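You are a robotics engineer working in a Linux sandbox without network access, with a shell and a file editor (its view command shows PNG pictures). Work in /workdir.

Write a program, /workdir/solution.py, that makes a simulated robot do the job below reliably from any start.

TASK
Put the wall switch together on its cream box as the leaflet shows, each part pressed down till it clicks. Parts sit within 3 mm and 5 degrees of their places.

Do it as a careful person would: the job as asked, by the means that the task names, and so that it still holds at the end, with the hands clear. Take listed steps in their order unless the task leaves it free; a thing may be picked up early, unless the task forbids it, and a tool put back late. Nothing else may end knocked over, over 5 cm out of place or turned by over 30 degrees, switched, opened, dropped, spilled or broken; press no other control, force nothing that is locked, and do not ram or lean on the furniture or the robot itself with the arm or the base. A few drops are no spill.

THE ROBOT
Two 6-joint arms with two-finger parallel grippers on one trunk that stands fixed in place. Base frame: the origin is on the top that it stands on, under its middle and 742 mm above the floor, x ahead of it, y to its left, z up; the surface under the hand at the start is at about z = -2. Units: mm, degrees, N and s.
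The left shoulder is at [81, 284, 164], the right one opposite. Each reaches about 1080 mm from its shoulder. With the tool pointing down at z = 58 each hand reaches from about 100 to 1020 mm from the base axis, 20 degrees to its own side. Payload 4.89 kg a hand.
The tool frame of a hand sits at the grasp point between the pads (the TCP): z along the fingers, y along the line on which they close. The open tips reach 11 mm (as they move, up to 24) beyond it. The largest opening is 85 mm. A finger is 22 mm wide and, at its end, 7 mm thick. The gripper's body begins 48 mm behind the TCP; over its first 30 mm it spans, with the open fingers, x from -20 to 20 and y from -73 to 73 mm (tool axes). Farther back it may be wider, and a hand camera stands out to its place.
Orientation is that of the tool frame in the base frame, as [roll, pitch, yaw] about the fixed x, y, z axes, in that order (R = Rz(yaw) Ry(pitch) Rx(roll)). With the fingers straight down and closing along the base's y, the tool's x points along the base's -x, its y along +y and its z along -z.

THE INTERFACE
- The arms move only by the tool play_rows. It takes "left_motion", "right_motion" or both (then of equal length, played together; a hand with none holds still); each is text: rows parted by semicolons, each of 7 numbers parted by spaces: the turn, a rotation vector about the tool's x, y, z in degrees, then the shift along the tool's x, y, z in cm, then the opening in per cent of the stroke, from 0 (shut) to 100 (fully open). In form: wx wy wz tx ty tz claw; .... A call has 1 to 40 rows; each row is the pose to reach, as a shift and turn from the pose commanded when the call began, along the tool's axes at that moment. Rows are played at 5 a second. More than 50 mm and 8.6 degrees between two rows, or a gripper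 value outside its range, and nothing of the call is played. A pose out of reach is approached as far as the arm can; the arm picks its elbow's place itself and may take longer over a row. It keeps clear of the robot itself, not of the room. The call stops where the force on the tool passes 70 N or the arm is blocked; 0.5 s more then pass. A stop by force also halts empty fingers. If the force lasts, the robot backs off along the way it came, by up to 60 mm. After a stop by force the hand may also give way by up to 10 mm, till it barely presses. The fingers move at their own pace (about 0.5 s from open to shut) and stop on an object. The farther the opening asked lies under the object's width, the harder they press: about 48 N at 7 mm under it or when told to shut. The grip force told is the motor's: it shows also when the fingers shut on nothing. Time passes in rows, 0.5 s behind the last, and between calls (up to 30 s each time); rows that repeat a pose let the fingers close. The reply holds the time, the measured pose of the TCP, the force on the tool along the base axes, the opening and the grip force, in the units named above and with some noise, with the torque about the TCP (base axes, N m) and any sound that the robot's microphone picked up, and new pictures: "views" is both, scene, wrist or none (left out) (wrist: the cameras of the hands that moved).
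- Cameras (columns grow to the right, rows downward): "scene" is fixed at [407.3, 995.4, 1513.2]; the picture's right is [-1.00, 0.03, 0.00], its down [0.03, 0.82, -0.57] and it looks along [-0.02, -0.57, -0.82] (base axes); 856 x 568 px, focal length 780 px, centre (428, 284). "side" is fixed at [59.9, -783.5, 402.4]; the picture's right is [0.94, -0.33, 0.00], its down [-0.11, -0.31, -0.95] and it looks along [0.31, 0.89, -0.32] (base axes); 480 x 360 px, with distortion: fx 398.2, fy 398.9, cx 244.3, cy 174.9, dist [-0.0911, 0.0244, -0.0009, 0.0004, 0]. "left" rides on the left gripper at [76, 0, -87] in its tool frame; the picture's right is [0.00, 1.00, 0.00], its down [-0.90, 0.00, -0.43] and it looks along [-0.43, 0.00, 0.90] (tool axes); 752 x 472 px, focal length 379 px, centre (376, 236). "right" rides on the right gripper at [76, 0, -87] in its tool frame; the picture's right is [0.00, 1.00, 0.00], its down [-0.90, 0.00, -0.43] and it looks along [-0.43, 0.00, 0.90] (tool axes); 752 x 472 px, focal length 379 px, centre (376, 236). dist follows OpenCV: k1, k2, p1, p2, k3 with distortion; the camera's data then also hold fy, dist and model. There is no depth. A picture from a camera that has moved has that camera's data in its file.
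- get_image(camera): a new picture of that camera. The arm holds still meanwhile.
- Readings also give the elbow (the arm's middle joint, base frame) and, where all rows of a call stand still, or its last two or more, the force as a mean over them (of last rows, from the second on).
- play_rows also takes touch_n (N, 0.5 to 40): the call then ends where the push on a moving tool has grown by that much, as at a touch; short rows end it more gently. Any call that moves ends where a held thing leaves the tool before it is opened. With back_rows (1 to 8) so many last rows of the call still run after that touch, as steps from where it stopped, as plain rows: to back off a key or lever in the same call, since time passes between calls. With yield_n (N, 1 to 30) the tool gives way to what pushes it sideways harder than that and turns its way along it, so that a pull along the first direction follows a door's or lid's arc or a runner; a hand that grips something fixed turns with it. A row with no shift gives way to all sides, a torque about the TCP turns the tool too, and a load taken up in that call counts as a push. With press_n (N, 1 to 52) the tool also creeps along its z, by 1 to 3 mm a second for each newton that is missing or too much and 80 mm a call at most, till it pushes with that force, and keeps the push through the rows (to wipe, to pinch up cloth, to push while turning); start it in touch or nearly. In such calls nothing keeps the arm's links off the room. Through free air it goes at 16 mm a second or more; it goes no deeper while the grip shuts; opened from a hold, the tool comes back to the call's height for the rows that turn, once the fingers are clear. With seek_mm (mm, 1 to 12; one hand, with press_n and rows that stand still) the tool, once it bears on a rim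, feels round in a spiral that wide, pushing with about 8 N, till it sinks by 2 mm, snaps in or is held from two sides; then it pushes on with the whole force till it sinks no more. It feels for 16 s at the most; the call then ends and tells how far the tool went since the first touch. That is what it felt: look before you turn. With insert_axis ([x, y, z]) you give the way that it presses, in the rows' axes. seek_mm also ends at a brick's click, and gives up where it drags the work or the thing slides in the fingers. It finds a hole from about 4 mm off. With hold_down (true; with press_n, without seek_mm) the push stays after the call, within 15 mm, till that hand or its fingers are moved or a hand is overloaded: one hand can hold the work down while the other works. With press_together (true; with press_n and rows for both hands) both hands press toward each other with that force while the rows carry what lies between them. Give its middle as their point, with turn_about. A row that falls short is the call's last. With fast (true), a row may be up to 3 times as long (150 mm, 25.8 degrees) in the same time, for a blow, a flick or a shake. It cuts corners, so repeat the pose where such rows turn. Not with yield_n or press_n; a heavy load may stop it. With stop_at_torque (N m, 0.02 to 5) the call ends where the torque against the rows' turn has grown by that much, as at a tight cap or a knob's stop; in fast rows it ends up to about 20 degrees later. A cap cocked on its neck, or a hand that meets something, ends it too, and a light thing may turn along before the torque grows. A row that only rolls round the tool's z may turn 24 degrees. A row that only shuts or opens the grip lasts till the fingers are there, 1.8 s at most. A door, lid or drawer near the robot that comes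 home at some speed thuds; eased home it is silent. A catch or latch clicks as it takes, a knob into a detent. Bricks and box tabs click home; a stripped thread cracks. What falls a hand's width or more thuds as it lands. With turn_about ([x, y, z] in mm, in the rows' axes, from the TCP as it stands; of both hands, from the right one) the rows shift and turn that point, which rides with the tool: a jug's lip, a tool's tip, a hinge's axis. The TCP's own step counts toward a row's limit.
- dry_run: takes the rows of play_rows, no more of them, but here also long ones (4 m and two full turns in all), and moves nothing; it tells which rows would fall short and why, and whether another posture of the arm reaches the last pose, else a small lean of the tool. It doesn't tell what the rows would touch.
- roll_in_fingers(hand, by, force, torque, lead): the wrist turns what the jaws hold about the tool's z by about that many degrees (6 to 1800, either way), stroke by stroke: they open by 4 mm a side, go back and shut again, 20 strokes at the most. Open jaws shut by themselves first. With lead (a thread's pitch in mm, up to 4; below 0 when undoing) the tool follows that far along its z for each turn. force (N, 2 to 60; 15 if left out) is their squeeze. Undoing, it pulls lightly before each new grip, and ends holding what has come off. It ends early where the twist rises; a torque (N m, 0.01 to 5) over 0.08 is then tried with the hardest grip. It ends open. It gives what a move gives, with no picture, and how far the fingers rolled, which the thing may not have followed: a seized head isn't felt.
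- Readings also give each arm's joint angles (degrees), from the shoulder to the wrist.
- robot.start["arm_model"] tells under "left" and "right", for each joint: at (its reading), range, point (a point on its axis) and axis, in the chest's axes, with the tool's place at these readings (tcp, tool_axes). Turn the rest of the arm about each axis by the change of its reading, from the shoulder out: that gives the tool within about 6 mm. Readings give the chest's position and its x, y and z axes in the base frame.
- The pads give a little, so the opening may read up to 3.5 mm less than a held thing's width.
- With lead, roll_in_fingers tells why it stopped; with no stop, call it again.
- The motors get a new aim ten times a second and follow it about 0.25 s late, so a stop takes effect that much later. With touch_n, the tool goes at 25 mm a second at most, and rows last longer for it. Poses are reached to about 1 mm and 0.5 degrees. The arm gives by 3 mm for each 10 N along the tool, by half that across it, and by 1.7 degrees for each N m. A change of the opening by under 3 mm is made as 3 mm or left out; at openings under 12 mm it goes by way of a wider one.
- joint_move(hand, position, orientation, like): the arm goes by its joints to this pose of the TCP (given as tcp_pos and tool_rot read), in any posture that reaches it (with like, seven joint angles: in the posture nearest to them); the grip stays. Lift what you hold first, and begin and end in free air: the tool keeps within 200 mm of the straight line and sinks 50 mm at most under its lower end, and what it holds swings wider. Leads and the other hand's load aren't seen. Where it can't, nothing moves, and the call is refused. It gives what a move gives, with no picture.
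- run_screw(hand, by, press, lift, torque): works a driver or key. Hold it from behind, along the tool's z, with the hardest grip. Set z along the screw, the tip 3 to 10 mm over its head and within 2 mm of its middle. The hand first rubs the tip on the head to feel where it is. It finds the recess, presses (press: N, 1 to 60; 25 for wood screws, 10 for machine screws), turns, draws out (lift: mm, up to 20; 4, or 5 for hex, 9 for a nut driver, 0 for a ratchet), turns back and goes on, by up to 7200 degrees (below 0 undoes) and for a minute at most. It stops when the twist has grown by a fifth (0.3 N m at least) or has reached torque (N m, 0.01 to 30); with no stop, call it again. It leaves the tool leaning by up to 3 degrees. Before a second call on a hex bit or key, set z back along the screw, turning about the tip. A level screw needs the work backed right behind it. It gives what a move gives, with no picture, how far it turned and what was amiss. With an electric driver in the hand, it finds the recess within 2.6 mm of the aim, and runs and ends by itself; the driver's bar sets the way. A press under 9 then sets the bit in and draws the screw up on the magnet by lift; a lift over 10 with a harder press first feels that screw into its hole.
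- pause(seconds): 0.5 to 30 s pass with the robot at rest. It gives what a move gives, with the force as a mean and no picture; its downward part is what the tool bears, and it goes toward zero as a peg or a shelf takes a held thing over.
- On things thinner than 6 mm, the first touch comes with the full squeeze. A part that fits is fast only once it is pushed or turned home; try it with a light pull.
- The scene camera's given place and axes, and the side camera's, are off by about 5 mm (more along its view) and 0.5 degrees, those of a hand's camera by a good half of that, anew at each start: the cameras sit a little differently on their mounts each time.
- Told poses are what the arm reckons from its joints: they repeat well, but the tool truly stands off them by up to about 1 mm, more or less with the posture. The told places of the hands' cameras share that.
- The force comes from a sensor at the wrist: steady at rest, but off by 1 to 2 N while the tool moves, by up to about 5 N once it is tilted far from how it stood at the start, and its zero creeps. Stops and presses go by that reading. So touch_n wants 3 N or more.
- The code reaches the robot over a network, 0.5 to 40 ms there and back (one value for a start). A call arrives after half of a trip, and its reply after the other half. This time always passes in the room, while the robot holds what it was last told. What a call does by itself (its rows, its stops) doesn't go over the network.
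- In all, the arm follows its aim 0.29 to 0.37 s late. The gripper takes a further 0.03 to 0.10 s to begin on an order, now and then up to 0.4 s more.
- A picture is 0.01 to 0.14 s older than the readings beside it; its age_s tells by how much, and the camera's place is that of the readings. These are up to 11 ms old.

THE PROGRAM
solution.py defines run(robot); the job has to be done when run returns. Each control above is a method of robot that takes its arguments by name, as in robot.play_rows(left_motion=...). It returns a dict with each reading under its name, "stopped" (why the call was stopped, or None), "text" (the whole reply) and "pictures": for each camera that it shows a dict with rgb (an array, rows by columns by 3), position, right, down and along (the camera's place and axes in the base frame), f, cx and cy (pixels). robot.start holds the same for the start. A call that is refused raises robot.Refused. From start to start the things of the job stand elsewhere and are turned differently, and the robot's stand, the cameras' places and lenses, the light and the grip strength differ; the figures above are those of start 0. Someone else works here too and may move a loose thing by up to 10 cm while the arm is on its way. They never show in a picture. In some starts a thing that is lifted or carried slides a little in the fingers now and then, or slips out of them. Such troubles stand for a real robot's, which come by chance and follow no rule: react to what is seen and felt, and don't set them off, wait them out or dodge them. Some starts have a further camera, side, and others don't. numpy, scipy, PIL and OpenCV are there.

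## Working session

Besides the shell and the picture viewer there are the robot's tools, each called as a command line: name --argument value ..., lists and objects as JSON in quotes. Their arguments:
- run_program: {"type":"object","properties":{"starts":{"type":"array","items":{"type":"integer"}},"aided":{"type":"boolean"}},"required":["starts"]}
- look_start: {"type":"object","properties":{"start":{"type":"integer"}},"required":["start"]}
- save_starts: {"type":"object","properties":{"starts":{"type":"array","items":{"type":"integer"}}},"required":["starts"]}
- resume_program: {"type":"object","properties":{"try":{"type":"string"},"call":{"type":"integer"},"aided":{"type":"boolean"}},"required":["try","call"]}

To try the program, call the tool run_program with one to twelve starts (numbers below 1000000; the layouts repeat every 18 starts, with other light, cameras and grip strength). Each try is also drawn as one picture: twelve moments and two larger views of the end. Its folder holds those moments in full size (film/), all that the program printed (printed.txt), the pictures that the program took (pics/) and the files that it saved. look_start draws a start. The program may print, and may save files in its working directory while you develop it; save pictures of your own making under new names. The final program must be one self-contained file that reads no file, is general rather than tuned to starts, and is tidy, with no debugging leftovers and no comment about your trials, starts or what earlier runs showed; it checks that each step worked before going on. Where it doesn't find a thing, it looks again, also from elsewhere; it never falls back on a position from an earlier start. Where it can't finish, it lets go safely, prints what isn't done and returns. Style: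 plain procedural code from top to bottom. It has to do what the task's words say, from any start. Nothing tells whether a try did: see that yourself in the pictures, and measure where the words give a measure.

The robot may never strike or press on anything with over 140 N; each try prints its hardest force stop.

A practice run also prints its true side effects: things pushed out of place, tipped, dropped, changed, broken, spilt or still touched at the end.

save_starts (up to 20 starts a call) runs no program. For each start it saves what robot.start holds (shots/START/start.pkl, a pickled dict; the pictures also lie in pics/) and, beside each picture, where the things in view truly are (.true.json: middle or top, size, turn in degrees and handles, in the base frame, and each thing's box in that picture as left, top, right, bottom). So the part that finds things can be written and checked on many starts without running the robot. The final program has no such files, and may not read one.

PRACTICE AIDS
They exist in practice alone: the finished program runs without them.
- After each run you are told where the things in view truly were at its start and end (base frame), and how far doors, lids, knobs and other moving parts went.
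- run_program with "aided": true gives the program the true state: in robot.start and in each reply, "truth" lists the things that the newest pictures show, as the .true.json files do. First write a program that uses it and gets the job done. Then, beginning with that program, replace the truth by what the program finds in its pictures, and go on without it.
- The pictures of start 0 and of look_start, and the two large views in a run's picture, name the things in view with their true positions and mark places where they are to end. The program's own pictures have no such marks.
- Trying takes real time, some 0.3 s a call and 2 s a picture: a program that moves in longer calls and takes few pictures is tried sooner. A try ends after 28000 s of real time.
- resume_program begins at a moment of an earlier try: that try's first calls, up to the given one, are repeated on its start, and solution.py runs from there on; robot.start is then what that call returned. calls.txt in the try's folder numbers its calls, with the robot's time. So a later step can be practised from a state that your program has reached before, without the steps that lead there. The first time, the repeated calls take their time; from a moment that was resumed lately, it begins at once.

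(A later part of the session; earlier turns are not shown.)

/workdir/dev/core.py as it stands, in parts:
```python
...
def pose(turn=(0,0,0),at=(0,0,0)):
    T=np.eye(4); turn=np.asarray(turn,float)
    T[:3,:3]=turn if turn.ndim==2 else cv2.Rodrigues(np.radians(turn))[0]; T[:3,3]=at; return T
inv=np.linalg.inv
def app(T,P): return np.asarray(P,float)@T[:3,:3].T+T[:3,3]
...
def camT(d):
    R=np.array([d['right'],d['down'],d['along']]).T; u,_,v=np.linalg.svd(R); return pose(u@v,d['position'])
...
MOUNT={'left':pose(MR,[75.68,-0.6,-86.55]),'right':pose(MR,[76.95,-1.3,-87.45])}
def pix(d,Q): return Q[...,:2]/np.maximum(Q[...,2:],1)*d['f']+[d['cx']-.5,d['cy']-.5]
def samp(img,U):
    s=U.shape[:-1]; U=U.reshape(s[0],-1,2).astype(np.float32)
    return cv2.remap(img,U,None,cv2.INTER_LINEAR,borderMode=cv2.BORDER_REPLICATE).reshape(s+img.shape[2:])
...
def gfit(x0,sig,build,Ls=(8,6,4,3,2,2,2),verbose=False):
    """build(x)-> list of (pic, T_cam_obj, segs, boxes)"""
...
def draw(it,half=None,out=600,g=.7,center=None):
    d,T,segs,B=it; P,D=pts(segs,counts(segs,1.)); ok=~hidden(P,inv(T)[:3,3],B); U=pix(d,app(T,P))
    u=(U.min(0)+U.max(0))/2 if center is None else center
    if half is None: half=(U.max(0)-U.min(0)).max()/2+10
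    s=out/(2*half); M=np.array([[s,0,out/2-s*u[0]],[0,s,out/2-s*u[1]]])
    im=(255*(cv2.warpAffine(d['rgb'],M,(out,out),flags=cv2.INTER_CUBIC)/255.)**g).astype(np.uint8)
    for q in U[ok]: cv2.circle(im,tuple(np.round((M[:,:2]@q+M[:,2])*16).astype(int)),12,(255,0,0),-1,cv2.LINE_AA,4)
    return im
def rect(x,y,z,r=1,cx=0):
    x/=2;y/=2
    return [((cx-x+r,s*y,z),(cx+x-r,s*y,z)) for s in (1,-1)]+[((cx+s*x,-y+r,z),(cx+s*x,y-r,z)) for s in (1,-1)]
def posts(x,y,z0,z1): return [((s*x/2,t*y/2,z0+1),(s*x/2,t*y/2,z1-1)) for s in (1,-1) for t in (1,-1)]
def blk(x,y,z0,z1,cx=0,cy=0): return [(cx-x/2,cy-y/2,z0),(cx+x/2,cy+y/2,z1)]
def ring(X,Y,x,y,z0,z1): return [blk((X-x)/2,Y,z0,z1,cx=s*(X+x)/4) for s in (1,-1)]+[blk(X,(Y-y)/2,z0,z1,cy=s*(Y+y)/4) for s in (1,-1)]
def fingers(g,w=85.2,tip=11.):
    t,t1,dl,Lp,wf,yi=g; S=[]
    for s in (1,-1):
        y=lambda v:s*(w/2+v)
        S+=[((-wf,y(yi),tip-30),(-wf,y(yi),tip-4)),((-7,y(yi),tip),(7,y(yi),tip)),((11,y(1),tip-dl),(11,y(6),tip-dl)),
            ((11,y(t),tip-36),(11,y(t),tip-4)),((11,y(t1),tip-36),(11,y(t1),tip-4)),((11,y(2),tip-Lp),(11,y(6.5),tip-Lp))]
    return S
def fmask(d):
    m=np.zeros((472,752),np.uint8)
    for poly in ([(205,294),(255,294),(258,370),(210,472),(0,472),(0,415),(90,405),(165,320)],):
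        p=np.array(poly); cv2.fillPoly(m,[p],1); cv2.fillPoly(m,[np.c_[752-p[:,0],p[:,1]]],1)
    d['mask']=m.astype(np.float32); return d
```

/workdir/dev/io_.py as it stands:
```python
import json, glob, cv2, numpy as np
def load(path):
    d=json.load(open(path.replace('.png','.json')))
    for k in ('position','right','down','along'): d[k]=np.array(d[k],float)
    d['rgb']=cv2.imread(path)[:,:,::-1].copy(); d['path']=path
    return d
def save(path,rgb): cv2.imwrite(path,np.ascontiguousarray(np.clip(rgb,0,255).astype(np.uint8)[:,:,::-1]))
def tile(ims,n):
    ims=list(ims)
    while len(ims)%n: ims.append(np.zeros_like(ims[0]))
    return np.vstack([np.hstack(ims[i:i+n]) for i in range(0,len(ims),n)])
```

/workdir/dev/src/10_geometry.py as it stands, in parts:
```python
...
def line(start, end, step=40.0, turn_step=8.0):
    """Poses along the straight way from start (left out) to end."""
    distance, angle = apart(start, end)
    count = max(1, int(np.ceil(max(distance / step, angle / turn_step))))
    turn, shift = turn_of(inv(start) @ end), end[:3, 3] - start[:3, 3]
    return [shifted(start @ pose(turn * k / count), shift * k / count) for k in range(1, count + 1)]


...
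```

View /workdir/dev/m1.png

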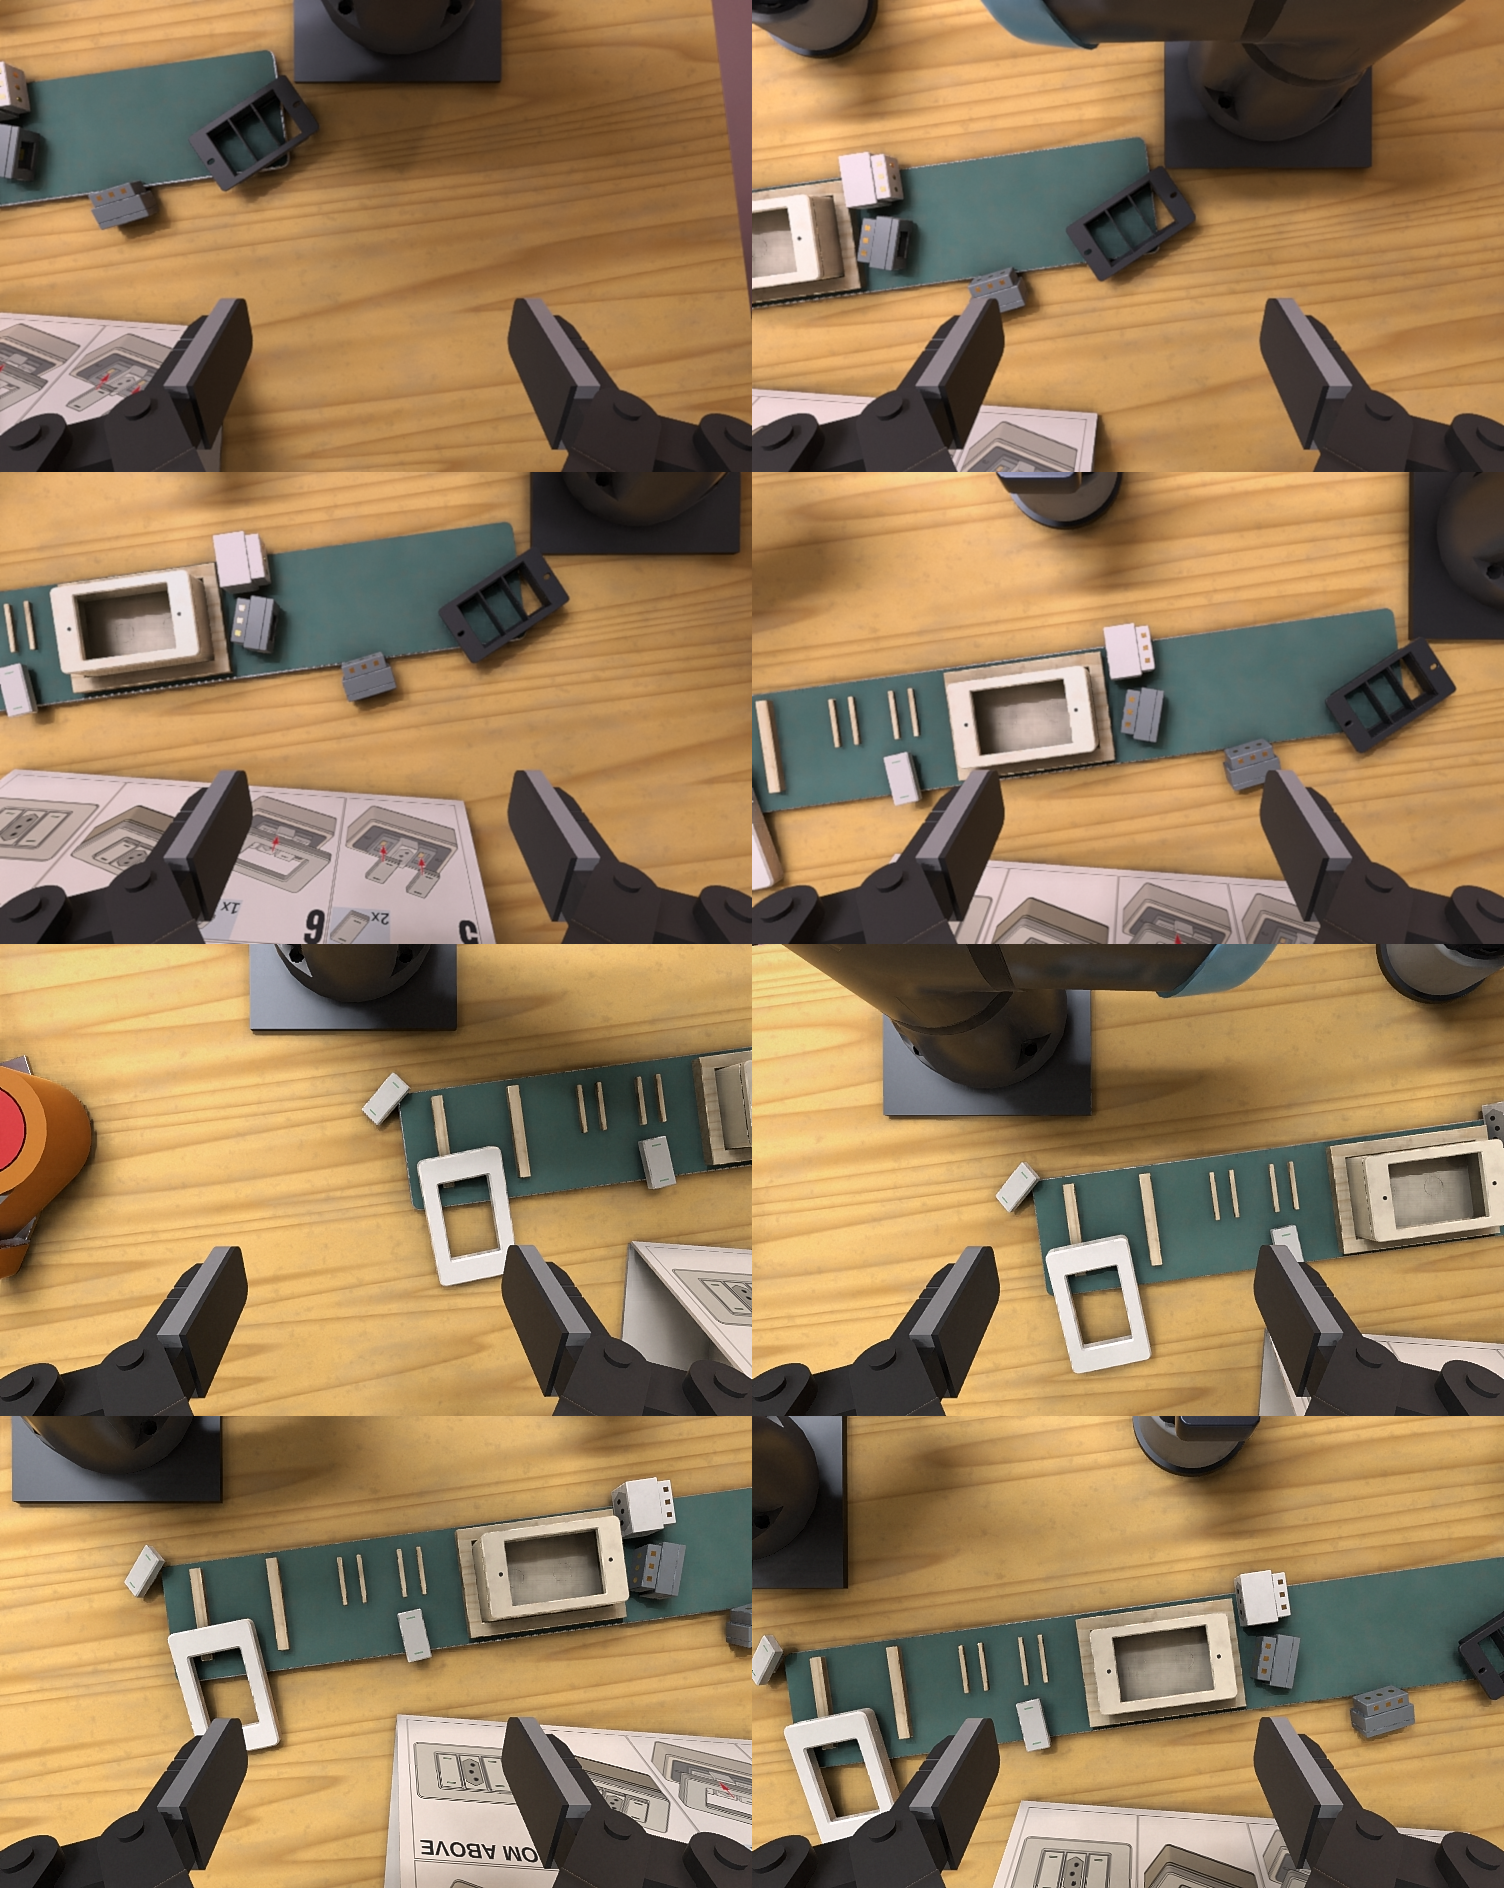

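```bash
cd /workdir && ls runs/009_start15/pics/*.png | xargs -n1 basename | tr '\n' ' '; python - <<'E'
import sys; sys.path.insert(0,'dev')
from core import *
ims=[]
for i in (85,86,87,88,89,91,92,93,94,95,113,114,115,116,117,118):
    try: d=load('runs/009_start15/pics/%03d_left.png'%i)
    except: continue
    p=(255,-132,7) if i<90 else (230,-259,8) if i<100 else (250,45,40)
    Q=app(inv(camT(d)),p); u=pix(d,Q); half=(35 if i<90 else 75)*d['f']/Q[2]; out=480
    s=out/(2*half); M=np.array([[s,0,out/2-s*u[0]],[0,s,out/2-s*u[1]]])
    im=cv2.warpAffine(d['rgb'],M,(out,out),flags=cv2.INTER_CUBIC); cv2.putText(im,str(i),(5,16),0,.5,(255,0,0),2); ims.append(im)
save('dev/m1.png',tile(ims,4))
E
```

```text
009_right.png 016_right.png 017_right.png 027_right.png 031_right.png 033_right.png 040_right.png 041_right.png 053_right.png 057_right.png 058_right.png 064_right.png 065_right.png 075_right.png 079_right.png 085_left.png 087_left.png 088_left.png 089_left.png 091_left.png 092_left.png 093_left.png 095_left.png 101_left.png 103_left.png 110_left.png 113_left.png 114_left.png 115_left.png 117_left.png 118_left.png 
```

View /workdir/dev/m1.png

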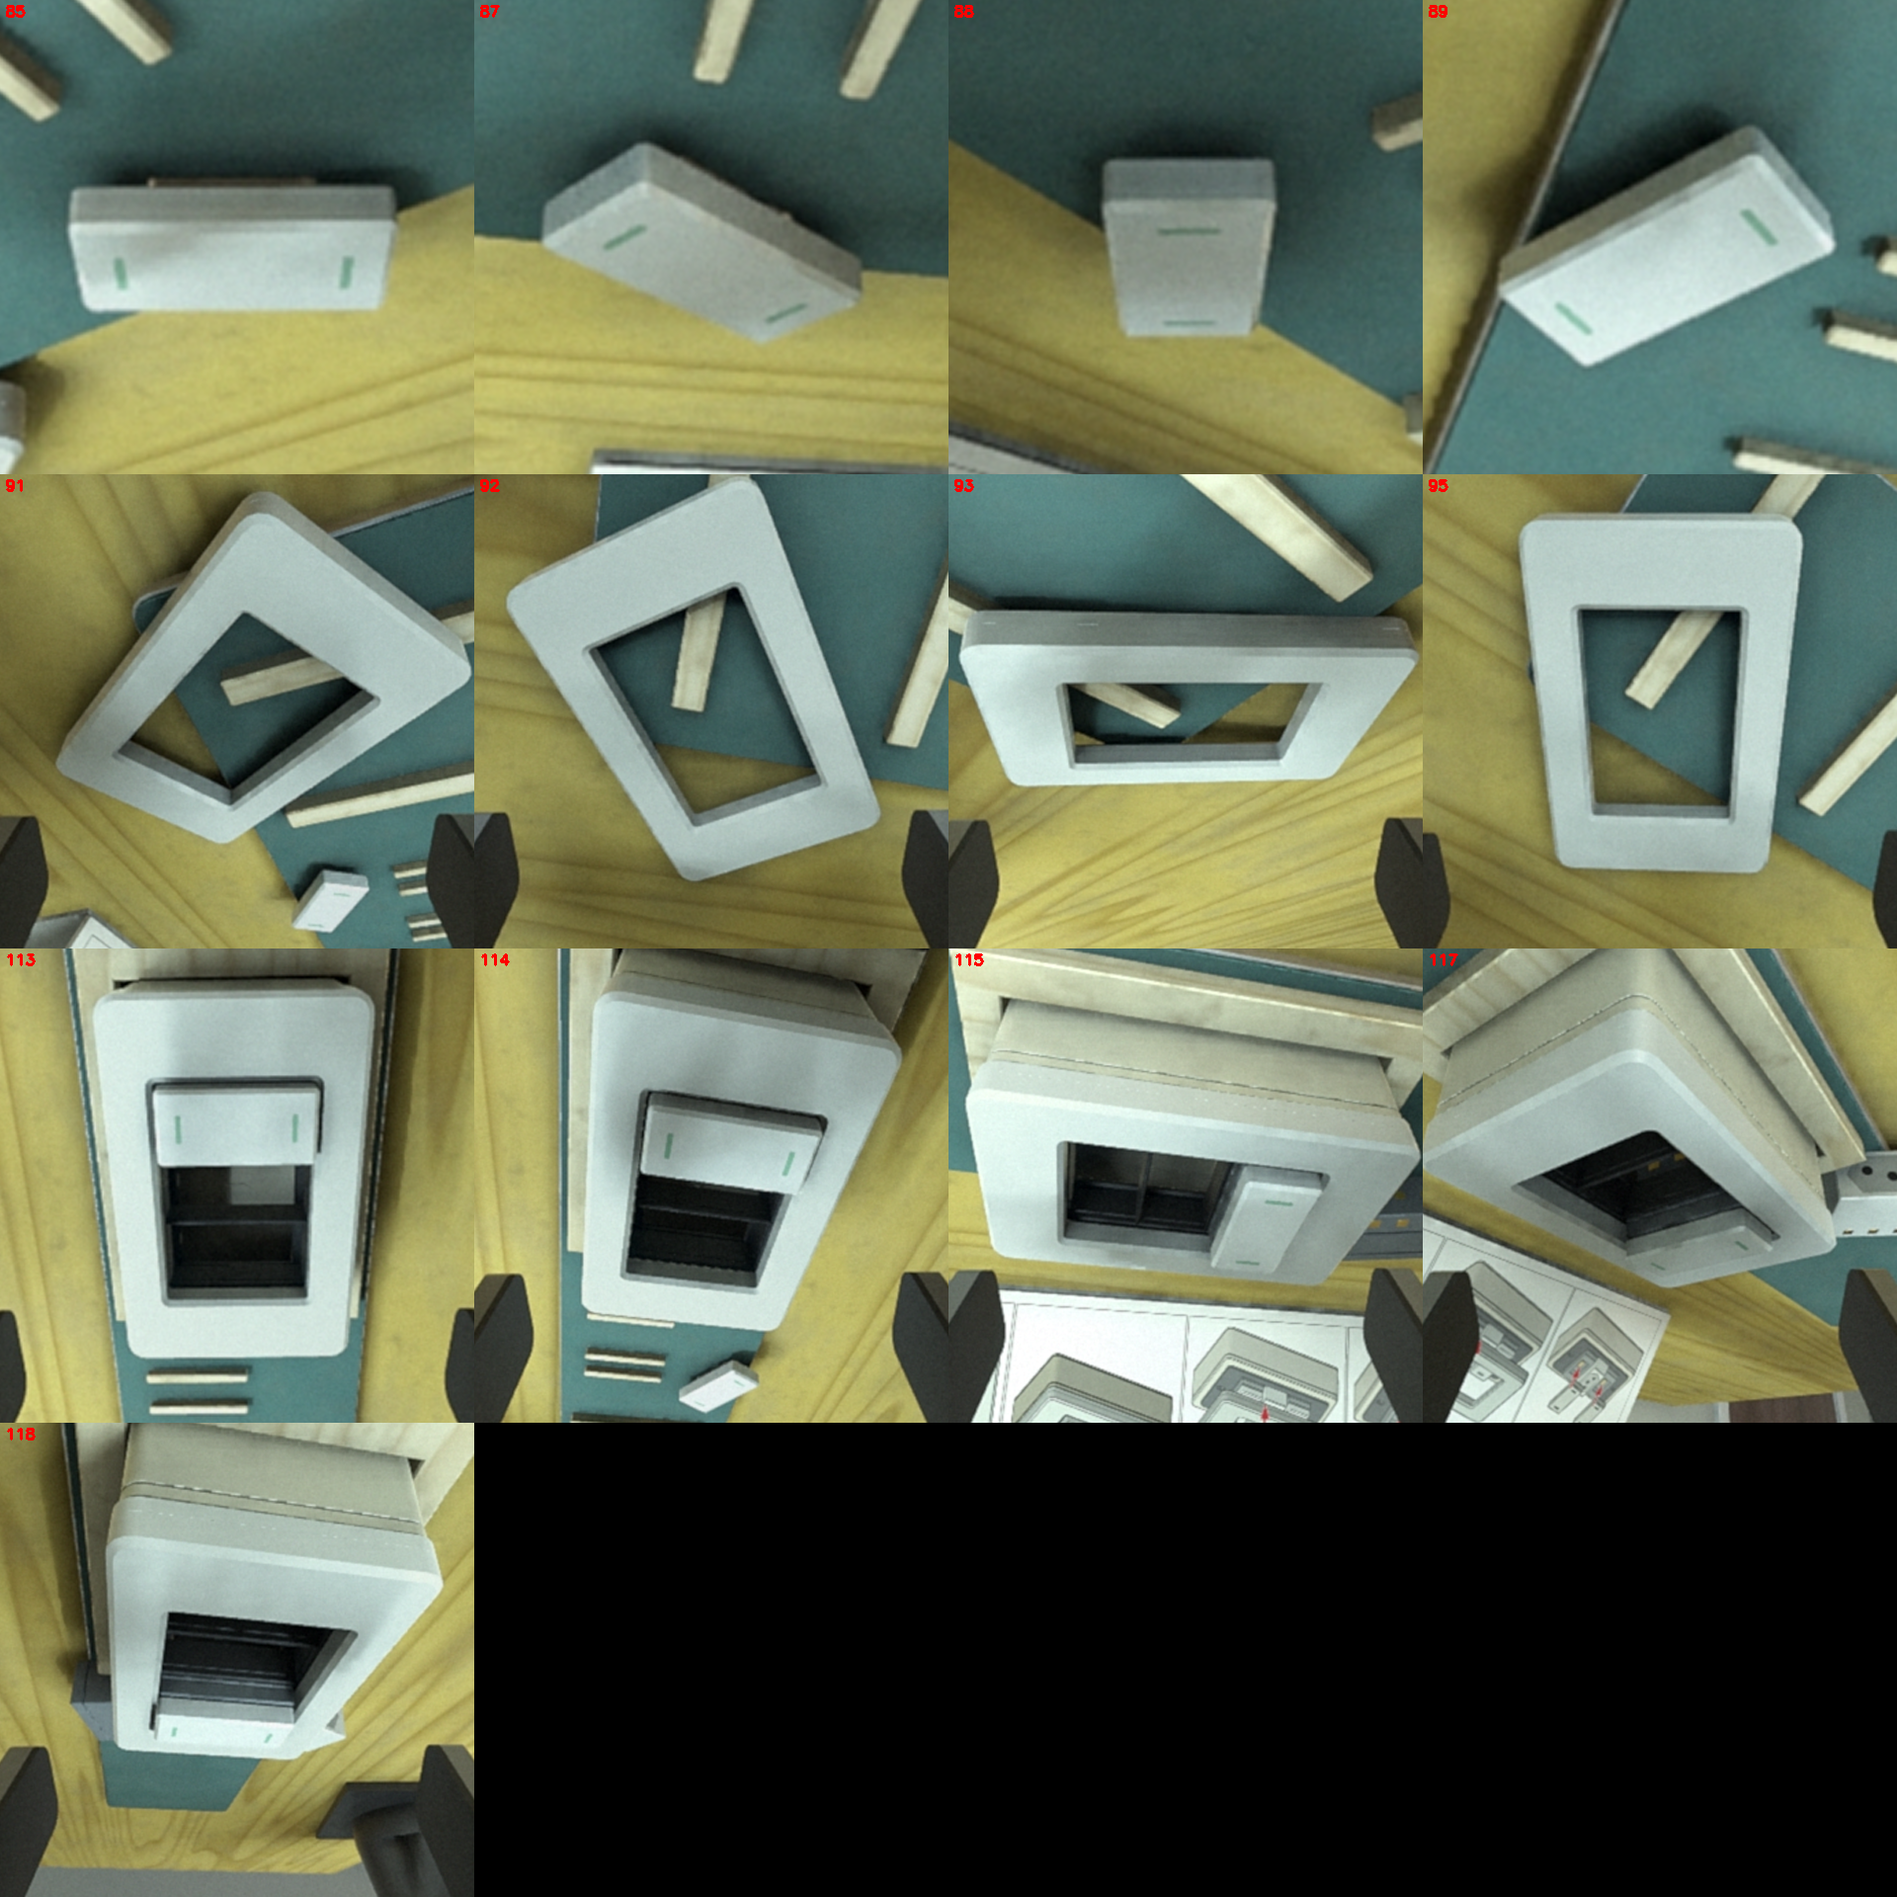

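```bash
cd /workdir && cat > dev/cal3.py <<'E'
from core import *
import cal2
P='runs/009_start15/pics/%03d_left.png'
L=lambda ids:[fmask(load(P%i)) for i in ids]
F=[load(P%i) for i in (85,87,88,89,91,92,93,95,113,114)]
G=[6.43,1.31,3.33,37.61,11,0]
x,rms,_=gfit([0]*6,[.3]*3+[3]*3,lambda x:[(d,inv(MOUNT['left']@pose(x[:3],x[3:])),fingers(G,tip=10.13),[]) for d in F],Ls=(16,14,12,10,8,6,4,3,2,2))
print('finger cal',x,rms)
def rocker(g):
    X,Y,z1,dy,dx,X2,Y2=g
    return rect(X2,Y2,6.5,2)+rect(X,Y,z1,2)+posts(X-.6,Y-.6,z1,6.5)+[((-dx,s*(dy+t*.6),6.5),(dx,s*(dy+t*.6),6.5)) for s in (1,-1) for t in (1,-1)],[blk(X,Y,z1,6.5)]
def cover(g):
    X,Y,x,y,zb,zw,X2,Y2=g
    return rect(X2,Y2,6.5,7)+rect(X,Y,zb,7)+rect(x,y,6.5,2)+rect(x,y,zw,2),ring(X,Y,x,y,zw,6.5)+ring(X,Y,X-4,Y-4,zb,6)
R=L((85,87,88,89,91)); C=L((91,92,93,95)); C2=L((113,114,115,117,118))
T1=pose([0,0,135],[255,-132,7]); T3=pose([0,0,-101],[250,45,43])
best=None
for a in range(0,360,45):
    T2=pose([5*np.cos(np.radians(a)),5*np.sin(np.radians(a)),0],[230,-259,8])@pose([0,0,-156])
    E=pose(x[:3],x[3:]); s,b=cover([118,74,72,47,-3.5,1,118,74])
    y,r,o=gfit([0]*6,[3]*6,lambda y:[(d,inv(camT(d)@E)@T2@pose(y[:3],y[3:]),s,b) for d in C])
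    sc=sum(q[2].sum() for q in o); print(a,y,r,sc)
    if best is None or sc>best[0]: best=(sc,T2@pose(y[:3],y[3:]))
T2=best[1]
def build(x):
    E=pose(x[:3],x[3:6]); s,b=rocker(x[24:31]); s2,b2=cover(x[31:39])
    return [(d,inv(camT(d)@E)@T1@pose(x[6:9],x[9:12]),s,b) for d in R]+[(d,inv(camT(d)@E)@T2@pose(x[12:15],x[15:18]),s2,b2) for d in C]+[(d,inv(camT(d)@E)@T3@pose(x[18:21],x[21:24]),s2,b2) for d in C2]+[(d,inv(MOUNT['left']@E),fingers(G,tip=x[39]),[]) for d in F[:3]]
x0=list(x)+[0]*18+[22,45,0,16,3,22,45]+[118,74,72,47,-3.5,1,118,74]+[10.13]
x,rms,_=gfit(x0,[.3]*3+[2]*3+[3]*18+[1,1,1,1,.01,1,1]+[1]*8+[1],build,Ls=(8,6,5,4,3,3,2,2,2))
print(x[:6],x[6:12],x[12:18],x[18:24],x[24:31],x[31:39],x[39],rms,sep='\n')
its=build(x)
save('dev/m1.png',tile([draw(its[i],g=1.1,out=480) for i in (0,1,2,3,5,6,7,8,9,10,11,13)],4))
E
python dev/cal3.py
```

```text
finger cal [ 0.37 -0.03  0.27  0.35  1.12  2.14] 0.13769295817565808
0 [ 1.09 -6.31 -0.13 -0.44 -0.78 -0.79] 0.31773798451197255 1986.361
45 [ 1.2  -2.5  -0.02 -0.48 -0.78 -0.75] 0.3186705722947802 1993.5125
90 [-1.42  0.27  0.16 -0.51 -0.81 -0.69] 0.31796947457814856 1993.8721
135 [-5.23  0.36  0.3  -0.5  -0.86 -0.62] 0.3182720065388282 1997.6489
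180 [-7.98 -2.27  0.33 -0.46 -0.89 -0.59] 0.31828381746339 2007.481
225 [-8.07 -6.1   0.22 -0.41 -0.88 -0.6 ] 0.3199835854539993 2011.7512
270 [-5.51 -8.77  0.06 -0.44 -0.82 -0.78] 0.3379272053956507 1993.3293
315 [-1.38 -3.62 -1.11 -0.98 -0.2   1.04] 0.35957184944446435 1389.8037
[0.44 0.12 0.23 0.02 0.97 2.63]
[-0.45  0.12  0.23  0.7   0.22 -0.7 ]
[ 0.13  0.01  0.08 -0.05  0.13 -0.27]
[ 0.08  0.12  0.52  0.21  0.12 -0.82]
[21.99 44.78  0.53 16.19  3.   21.92 44.69]
[118.5   74.65  71.26  45.82  -4.09  -0.48 117.99  74.19]
10.690794322443836
0.2179768483989832
```

View /workdir/dev/m1.png

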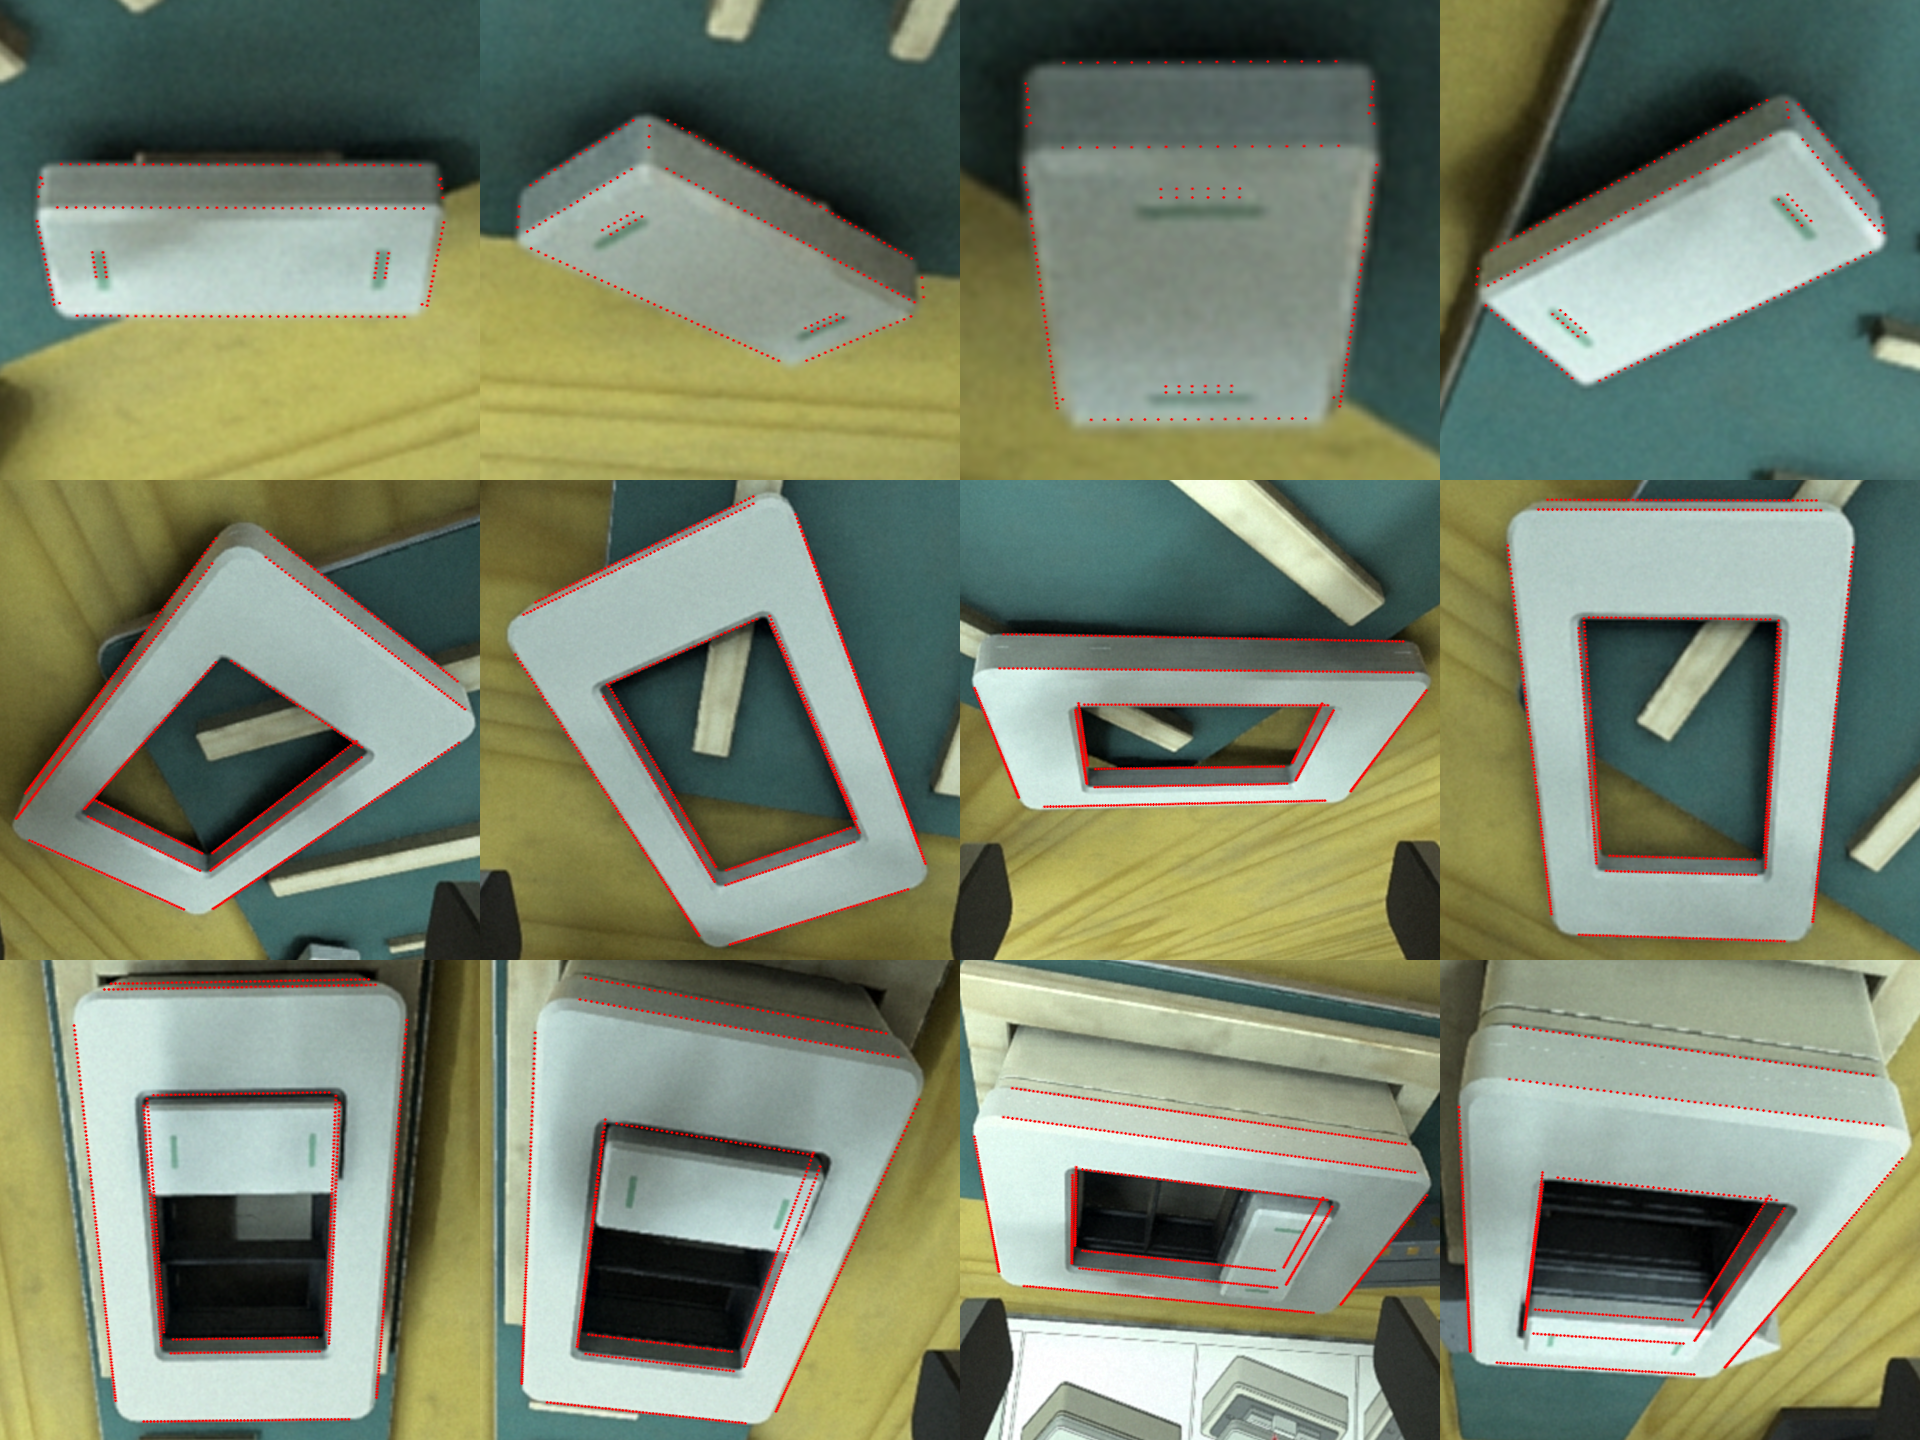

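```bash
cd /workdir
python - <<'E'
import pickle,sys
sys.path.insert(0,'dev')
from core import *
for s in range(18):
    T=pickle.load(open(f'runs/00{5 if s<9 else 6}_start{s}/truth.pkl','rb'))
    D={}
    for t in T:
        for o in t: D[(o['name'],tuple(o.get('centre',o.get('top',()))))]=o
    if s==1:
        for o in D.values(): print(o)
    print(s,[(o['name'][:5],o.get('centre'),o['yaw']) for o in D.values() if o['name'].split()[-1] not in('frame','mechanism','insert','key','plate')])
E
ls runs/005_start1; cat runs/005_start1/*.txt | tail -40
```

```text
0 [('wall ', [499.0, 81.0, 130.0], -87.0), ('surfa', [245.0, 65.0, 24.0], -94.0), ('wall ', [245.0, 65.0, 7.0], -94.0), ('red t', [96.0, -627.0, 27.0], 6.0)]
{'name': 'support frame', 'centre': [212.0, 291.0, 10.0], 'size': [104.0, 58.0, 16.0], 'yaw': -57.0, 'tilt': 0, 'foot_top_z': [2.0, 18.0]}
{'name': 'switch mechanism', 'centre': [227.0, 71.0, 13.0], 'size': [22.0, 45.0, 32.0], 'yaw': -99.0, 'tilt': 90, 'foot_top_z': [2.0, 24.0]}
{'name': 'switch mechanism', 'centre': [273.0, 170.0, 9.0], 'size': [22.0, 45.0, 32.0], 'yaw': 17.0, 'tilt': 106, 'foot_top_z': [-6.0, 24.0]}
{'name': 'slim outlet insert', 'centre': [172.0, 60.0, 13.0], 'size': [22.0, 45.0, 39.0], 'yaw': 136.0, 'tilt': 90, 'foot_top_z': [2.0, 24.0]}
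{'name': 'rocker key', 'centre': [227.0, -389.0, 5.0], 'size': [22.0, 45.0, 13.0], 'yaw': 43.0, 'tilt': 23, 'foot_top_z': [-10.0, 20.0]}
{'name': 'rocker key', 'centre': [285.0, -145.0, 9.0], 'size': [22.0, 45.0, 13.0], 'yaw': 103.0, 'tilt': 0, 'foot_top_z': [2.0, 15.0]}
{'name': 'cover plate', 'centre': [334.0, -315.0, 8.0], 'size': [118.0, 74.0, 13.0], 'yaw': 12.0, 'tilt': 8, 'foot_top_z': [-6.0, 22.0]}
{'name': 'wall switch leaflet', 'centre': [470.0, 43.0, 127.0], 'size': [420.0, 193.0, 265.0], 'yaw': -94.0, 'tilt': 0, 'foot_top_z': [-6.0, 259.0]}
{'name': 'surface box', 'centre': [230.0, -30.0, 20.0], 'size': [116.0, 72.0, 36.0], 'yaw': -82.0, 'tilt': 0, 'foot_top_z': [2.0, 38.0]}
{'name': 'wall switch board', 'centre': [230.0, -30.0, 3.0], 'size': [690.0, 110.0, 18.0], 'yaw': -82.0, 'tilt': 0, 'foot_top_z': [-6.0, 12.0]}
{'name': 'red tape gun', 'centre': [227.0, -738.0, 23.0], 'size': [307.0, 125.0, 58.0], 'yaw': 18.0, 'tilt': 0, 'foot_top_z': [-6.0, 52.0], 'handles': [[143.0, -782.0, 23.0]]}
1 [('wall ', [470.0, 43.0, 127.0], -94.0), ('surfa', [230.0, -30.0, 20.0], -82.0), ('wall ', [230.0, -30.0, 3.0], -82.0), ('red t', [227.0, -738.0, 23.0], 18.0)]
2 [('surfa', [221.0, -84.0, 22.0], -78.0), ('wall ', [221.0, -84.0, 5.0], -78.0), ('wall ', [444.0, -91.0, 129.0], -80.0), ('red t', [269.0, -790.0, 25.0], 22.0)]
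3 [('surfa', [209.0, 69.0, 25.0], -100.0), ('wall ', [209.0, 69.0, 8.0], -100.0), ('wall ', [439.0, -36.0, 132.0], -98.0), ('red t', [-2.0, -607.0, 28.0], 0.0)]
4 [('surfa', [222.0, -4.0, 17.0], -95.0), ('wall ', [222.0, -4.0, 0.0], -95.0), ('wall ', [461.0, -67.0, 123.0], -89.0), ('red t', [63.0, -694.0, 20.0], 5.0)]
5 [('wall ', [463.0, 36.0, 123.0], -91.0), ('surfa', [215.0, 29.0, 16.0], -90.0), ('wall ', [215.0, 29.0, -1.0], -90.0), ('red t', [123.0, -673.0, 19.0], 10.0)]
6 [('wall ', [476.0, 9.0, 124.0], -89.0), ('surfa', [245.0, -31.0, 17.0], -89.0), ('wall ', [245.0, -31.0, 0.0], -89.0), ('red t', [166.0, -734.0, 20.0], 11.0)]
7 [('surfa', [216.0, -64.0, 24.0], -89.0), ('wall ', [216.0, -64.0, 7.0], -89.0), ('wall ', [469.0, -124.0, 131.0], -73.0)]
8 [('wall ', [425.0, -55.0, 132.0], -73.0), ('surfa', [209.0, -125.0, 26.0], -77.0), ('wall ', [209.0, -125.0, 9.0], -77.0)]
9 [('wall ', [470.0, -28.0, 124.0], -90.0), ('surfa', [227.0, -66.0, 17.0], -83.0), ('wall ', [227.0, -66.0, 0.0], -83.0), ('red t', [217.0, -774.0, 20.0], 17.0)]
10 [('wall ', [454.0, 31.0, 123.0], -103.0), ('surfa', [211.0, 13.0, 17.0], -104.0), ('wall ', [211.0, 13.0, 0.0], -104.0)]
11 [('surfa', [211.0, -11.0, 26.0], -94.0), ('wall ', [211.0, -11.0, 9.0], -94.0), ('wall ', [452.0, -42.0, 133.0], -90.0), ('red t', [69.0, -704.0, 29.0], 6.0)]
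12 [('surfa', [227.0, -47.0, 21.0], -93.0), ('wall ', [227.0, -47.0, 4.0], -93.0), ('wall ', [459.0, -100.0, 128.0], -87.0)]
13 [('surfa', [235.0, 6.0, 17.0], -102.0), ('wall ', [235.0, 6.0, 0.0], -102.0), ('wall ', [471.0, -90.0, 124.0], -96.0)]
14 [('wall ', [446.0, 11.0, 129.0], -86.0), ('surfa', [218.0, 3.0, 22.0], -91.0), ('wall ', [218.0, 3.0, 5.0], -91.0), ('red t', [110.0, -696.0, 25.0], 9.0)]
15 [('surfa', [250.0, 45.0, 18.0], -101.0), ('wall ', [507.0, 31.0, 125.0], -99.0), ('wall ', [250.0, 45.0, 1.0], -101.0), ('red t', [27.0, -627.0, 21.0], -1.0)]
16 [('wall ', [407.0, 3.0, 128.0], -90.0), ('surfa', [177.0, -100.0, 22.0], -77.0), ('wall ', [177.0, -100.0, 5.0], -77.0)]
17 [('wall ', [464.0, -145.0, 132.0], -71.0), ('surfa', [217.0, -120.0, 26.0], -77.0), ('wall ', [217.0, -120.0, 9.0], -77.0)]
calls.txt
film
film.png
pics
printed.txt
solution.py
truth.pkl
1 0.9 s play_rows
2 3.8 s play_rows
3 4.6 s play_rows
4 6.7 s play_rows
5 8.7 s play_rows
6 10.4 s play_rows
7 12.0 s play_rows
8 13.7 s play_rows
9 15.3 s play_rows
10 18.0 s play_rows
11 21.1 s play_rows
12 22.7 s play_rows
13 24.4 s play_rows
14 26.1 s play_rows
```

```bash
cd /workdir && cat > dev/surv.py <<'E'
from core import *
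import pickle
G=[6.43,1.31,3.33,37.61,11,0]
def truth(s):
    T=pickle.load(open(f'/workdir/runs/00{5 if s<9 else 6}_start{s}/truth.pkl','rb')); D={}
    for t in T:
        for o in t: D[(o['name'],tuple(o['centre']))]=o
    return list(D.values())
def pics(s):
    P=sorted(glob.glob(f'/workdir/runs/00{5 if s<9 else 6}_start{s}/pics/*.png'))
    V=[load(p) for p in P if not p.split('/')[-1].startswith('000')]
    for d in V: d['hand']='left' if 'left' in d['path'] else 'right'
    return V
def calib(V):
    for h in MOUNT:
        F=[d for d in V if d['hand']==h]
        x,rms,_=gfit([0]*6,[.3]*3+[3]*3,lambda x:[(d,inv(MOUNT[h]@pose(x[:3],x[3:])),fingers(G,tip=10.4),[]) for d in F],Ls=(24,20,16,14,12,10,8,6,4,3,2,2))
        print(h,x,round(rms,2),F[0]['f'],end='  ')
        for d in F: d['T']=camT(d)@pose(x[:3],x[3:]); fmask(d)
    print()
def ortho(d,T,x0,x1,y0,y1,r):
    X,Y=np.meshgrid(np.arange(x0,x1,r),np.arange(y0,y1,r)); P=np.stack([X,Y,0*X],-1)
    im=samp(d['rgb'],pix(d,app(inv(d['T'])@T,P))).copy()
    for x in range(int(np.ceil(x0/20))*20,x1,20): cv2.line(im,(int((x-x0)/r),0),(int((x-x0)/r),12),(255,0,0)); cv2.putText(im,str(x),(int((x-x0)/r)-14,24),0,.35,(255,0,0))
    for y in range(int(np.ceil(y0/20))*20,y1,20): cv2.line(im,(0,int((y-y0)/r)),(12,int((y-y0)/r)),(255,0,0)); cv2.putText(im,str(y),(14,int((y-y0)/r)+4),0,.35,(255,0,0))
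    for x in range(int(np.ceil(x0/10))*10,x1,10):
        for y in range(int(np.ceil(y0/10))*10,y1,10): im[min(int(round((y-y0)/r)),len(im)-1),min(int(round((x-x0)/r)),im.shape[1]-1)]=(255,0,0)
    return im
E
python - <<'E'
import sys; sys.path.insert(0,'dev')
from surv import *
ims=[]
for s in range(18):
    V=pics(s); calib(V); t=truth(s); b=[o for o in t if o['name']=='surface box'][0]
    if s in (1,2,5,8):
        B=pose([0,0,b['yaw']],np.add(b['centre'],(0,0,-18)))
        ims.append(np.hstack([ortho(V[7],B@pose(at=(0,0,10)),-90,90,-70,70,.33),ortho(V[6],B@pose(at=(0,0,5)),90,360,-70,70,.33)]))
save('dev/m1.png',np.vstack(ims))
E
```

```text
left [ 0.06  0.02 -0.03  1.52 -1.46 -1.05] 0.1 378.8  right [ 0.25 -0.39 -0.18  0.34 -2.6   1.75] 0.12 378.8  
left [ 0.07 -0.15  0.05 -0.41 -0.67 -3.44] 0.11 378.8  right [ 0.1   0.04  0.23  1.76 -0.95 -2.64] 0.19 378.8  
left [-0.07  0.22 -0.08  1.15  2.79  1.02] 0.12 378.8  right [ 0.15  0.07  0.18  1.99 -0.11  1.49] 0.15 378.8  
left [-0.07 -0.05 -0.02  0.18  0.58  4.35] 0.11 378.8  right [-0.11  0.11 -0.03  0.67  0.61 -4.78] 0.16 378.8  
left [ 0.07  0.13 -0.14 -1.52 -0.95  0.73] 0.18 378.8  right [ 0.23  0.01 -0.18  3.67  2.95  0.56] 0.13 378.8  
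left [-0.03 -0.01 -0.1   0.08  1.25 -3.27] 0.14 378.8  right [-0.01 -0.06  0.09  2.57  2.2  -2.38] 0.17 378.8  
left [ 0.07  0.17  0.05  2.05 -1.74  1.96] 0.17 378.8  right [-0.05 -0.07  0.03 -1.81  1.81  3.19] 0.17 378.8  
left [0.19 0.14 0.45 0.6  0.54 1.74] 0.15 378.8  right [-0.07  0.08 -0.01  0.62 -0.27  5.66] 0.19 378.8  
left [ 0.12 -0.1  -0.12 -0.05 -3.08 -4.86] 0.12 378.8  right [ 0.18 -0.08 -0.23  0.51 -0.03 -2.94] 0.16 378.8  
left [ 0.24  0.14 -0.27  1.52  1.08 -3.18] 0.13 378.8  right [-0.01  0.02  0.    2.71  1.41  2.13] 0.16 378.8  
left [ 0.07  0.23  0.07  0.02 -0.84 -2.52] 0.17 378.8  right [ 0.11 -0.09 -0.    1.23 -1.95  1.74] 0.18 378.8  
left [ 0.07  0.17  0.12 -1.3  -1.14  3.78] 0.12 378.8  right [ 0.27 -0.21 -0.21  0.49 -2.33 -1.8 ] 0.13 378.8  
left [ 0.2   0.07  0.25  1.42 -1.8  -1.98] 0.12 378.8  right [ 0.04  0.08  0.34  1.62 -0.78 -5.7 ] 0.21 378.8  
left [0.06 0.04 0.19 0.18 1.04 0.43] 0.23 378.8  right [-0.01 -0.03  0.2   4.02 -1.25  0.73] 0.12 378.8  
left [-0.03  0.2   0.04  2.18 -0.73  2.77] 0.18 378.8  right [ 0.12 -0.03 -0.17  3.18  2.33  0.98] 0.2 378.8  
left [0.32 0.01 0.27 0.28 0.91 2.41] 0.12 378.8  right [ 0.13 -0.07  0.16  2.13  0.5  -3.41] 0.12 378.8  
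left [ 0.14  0.1  -0.16  0.83  1.58  4.95] 0.2 378.8  right [ 0.1   0.1   0.22 -1.06  2.87 -3.26] 0.18 378.8  
left [-0.   -0.06 -0.07 -3.17 -0.76  1.1 ] 0.12 378.8  right [ 0.12 -0.1  -0.16 -1.47  0.35  0.01] 0.12 378.8  
```

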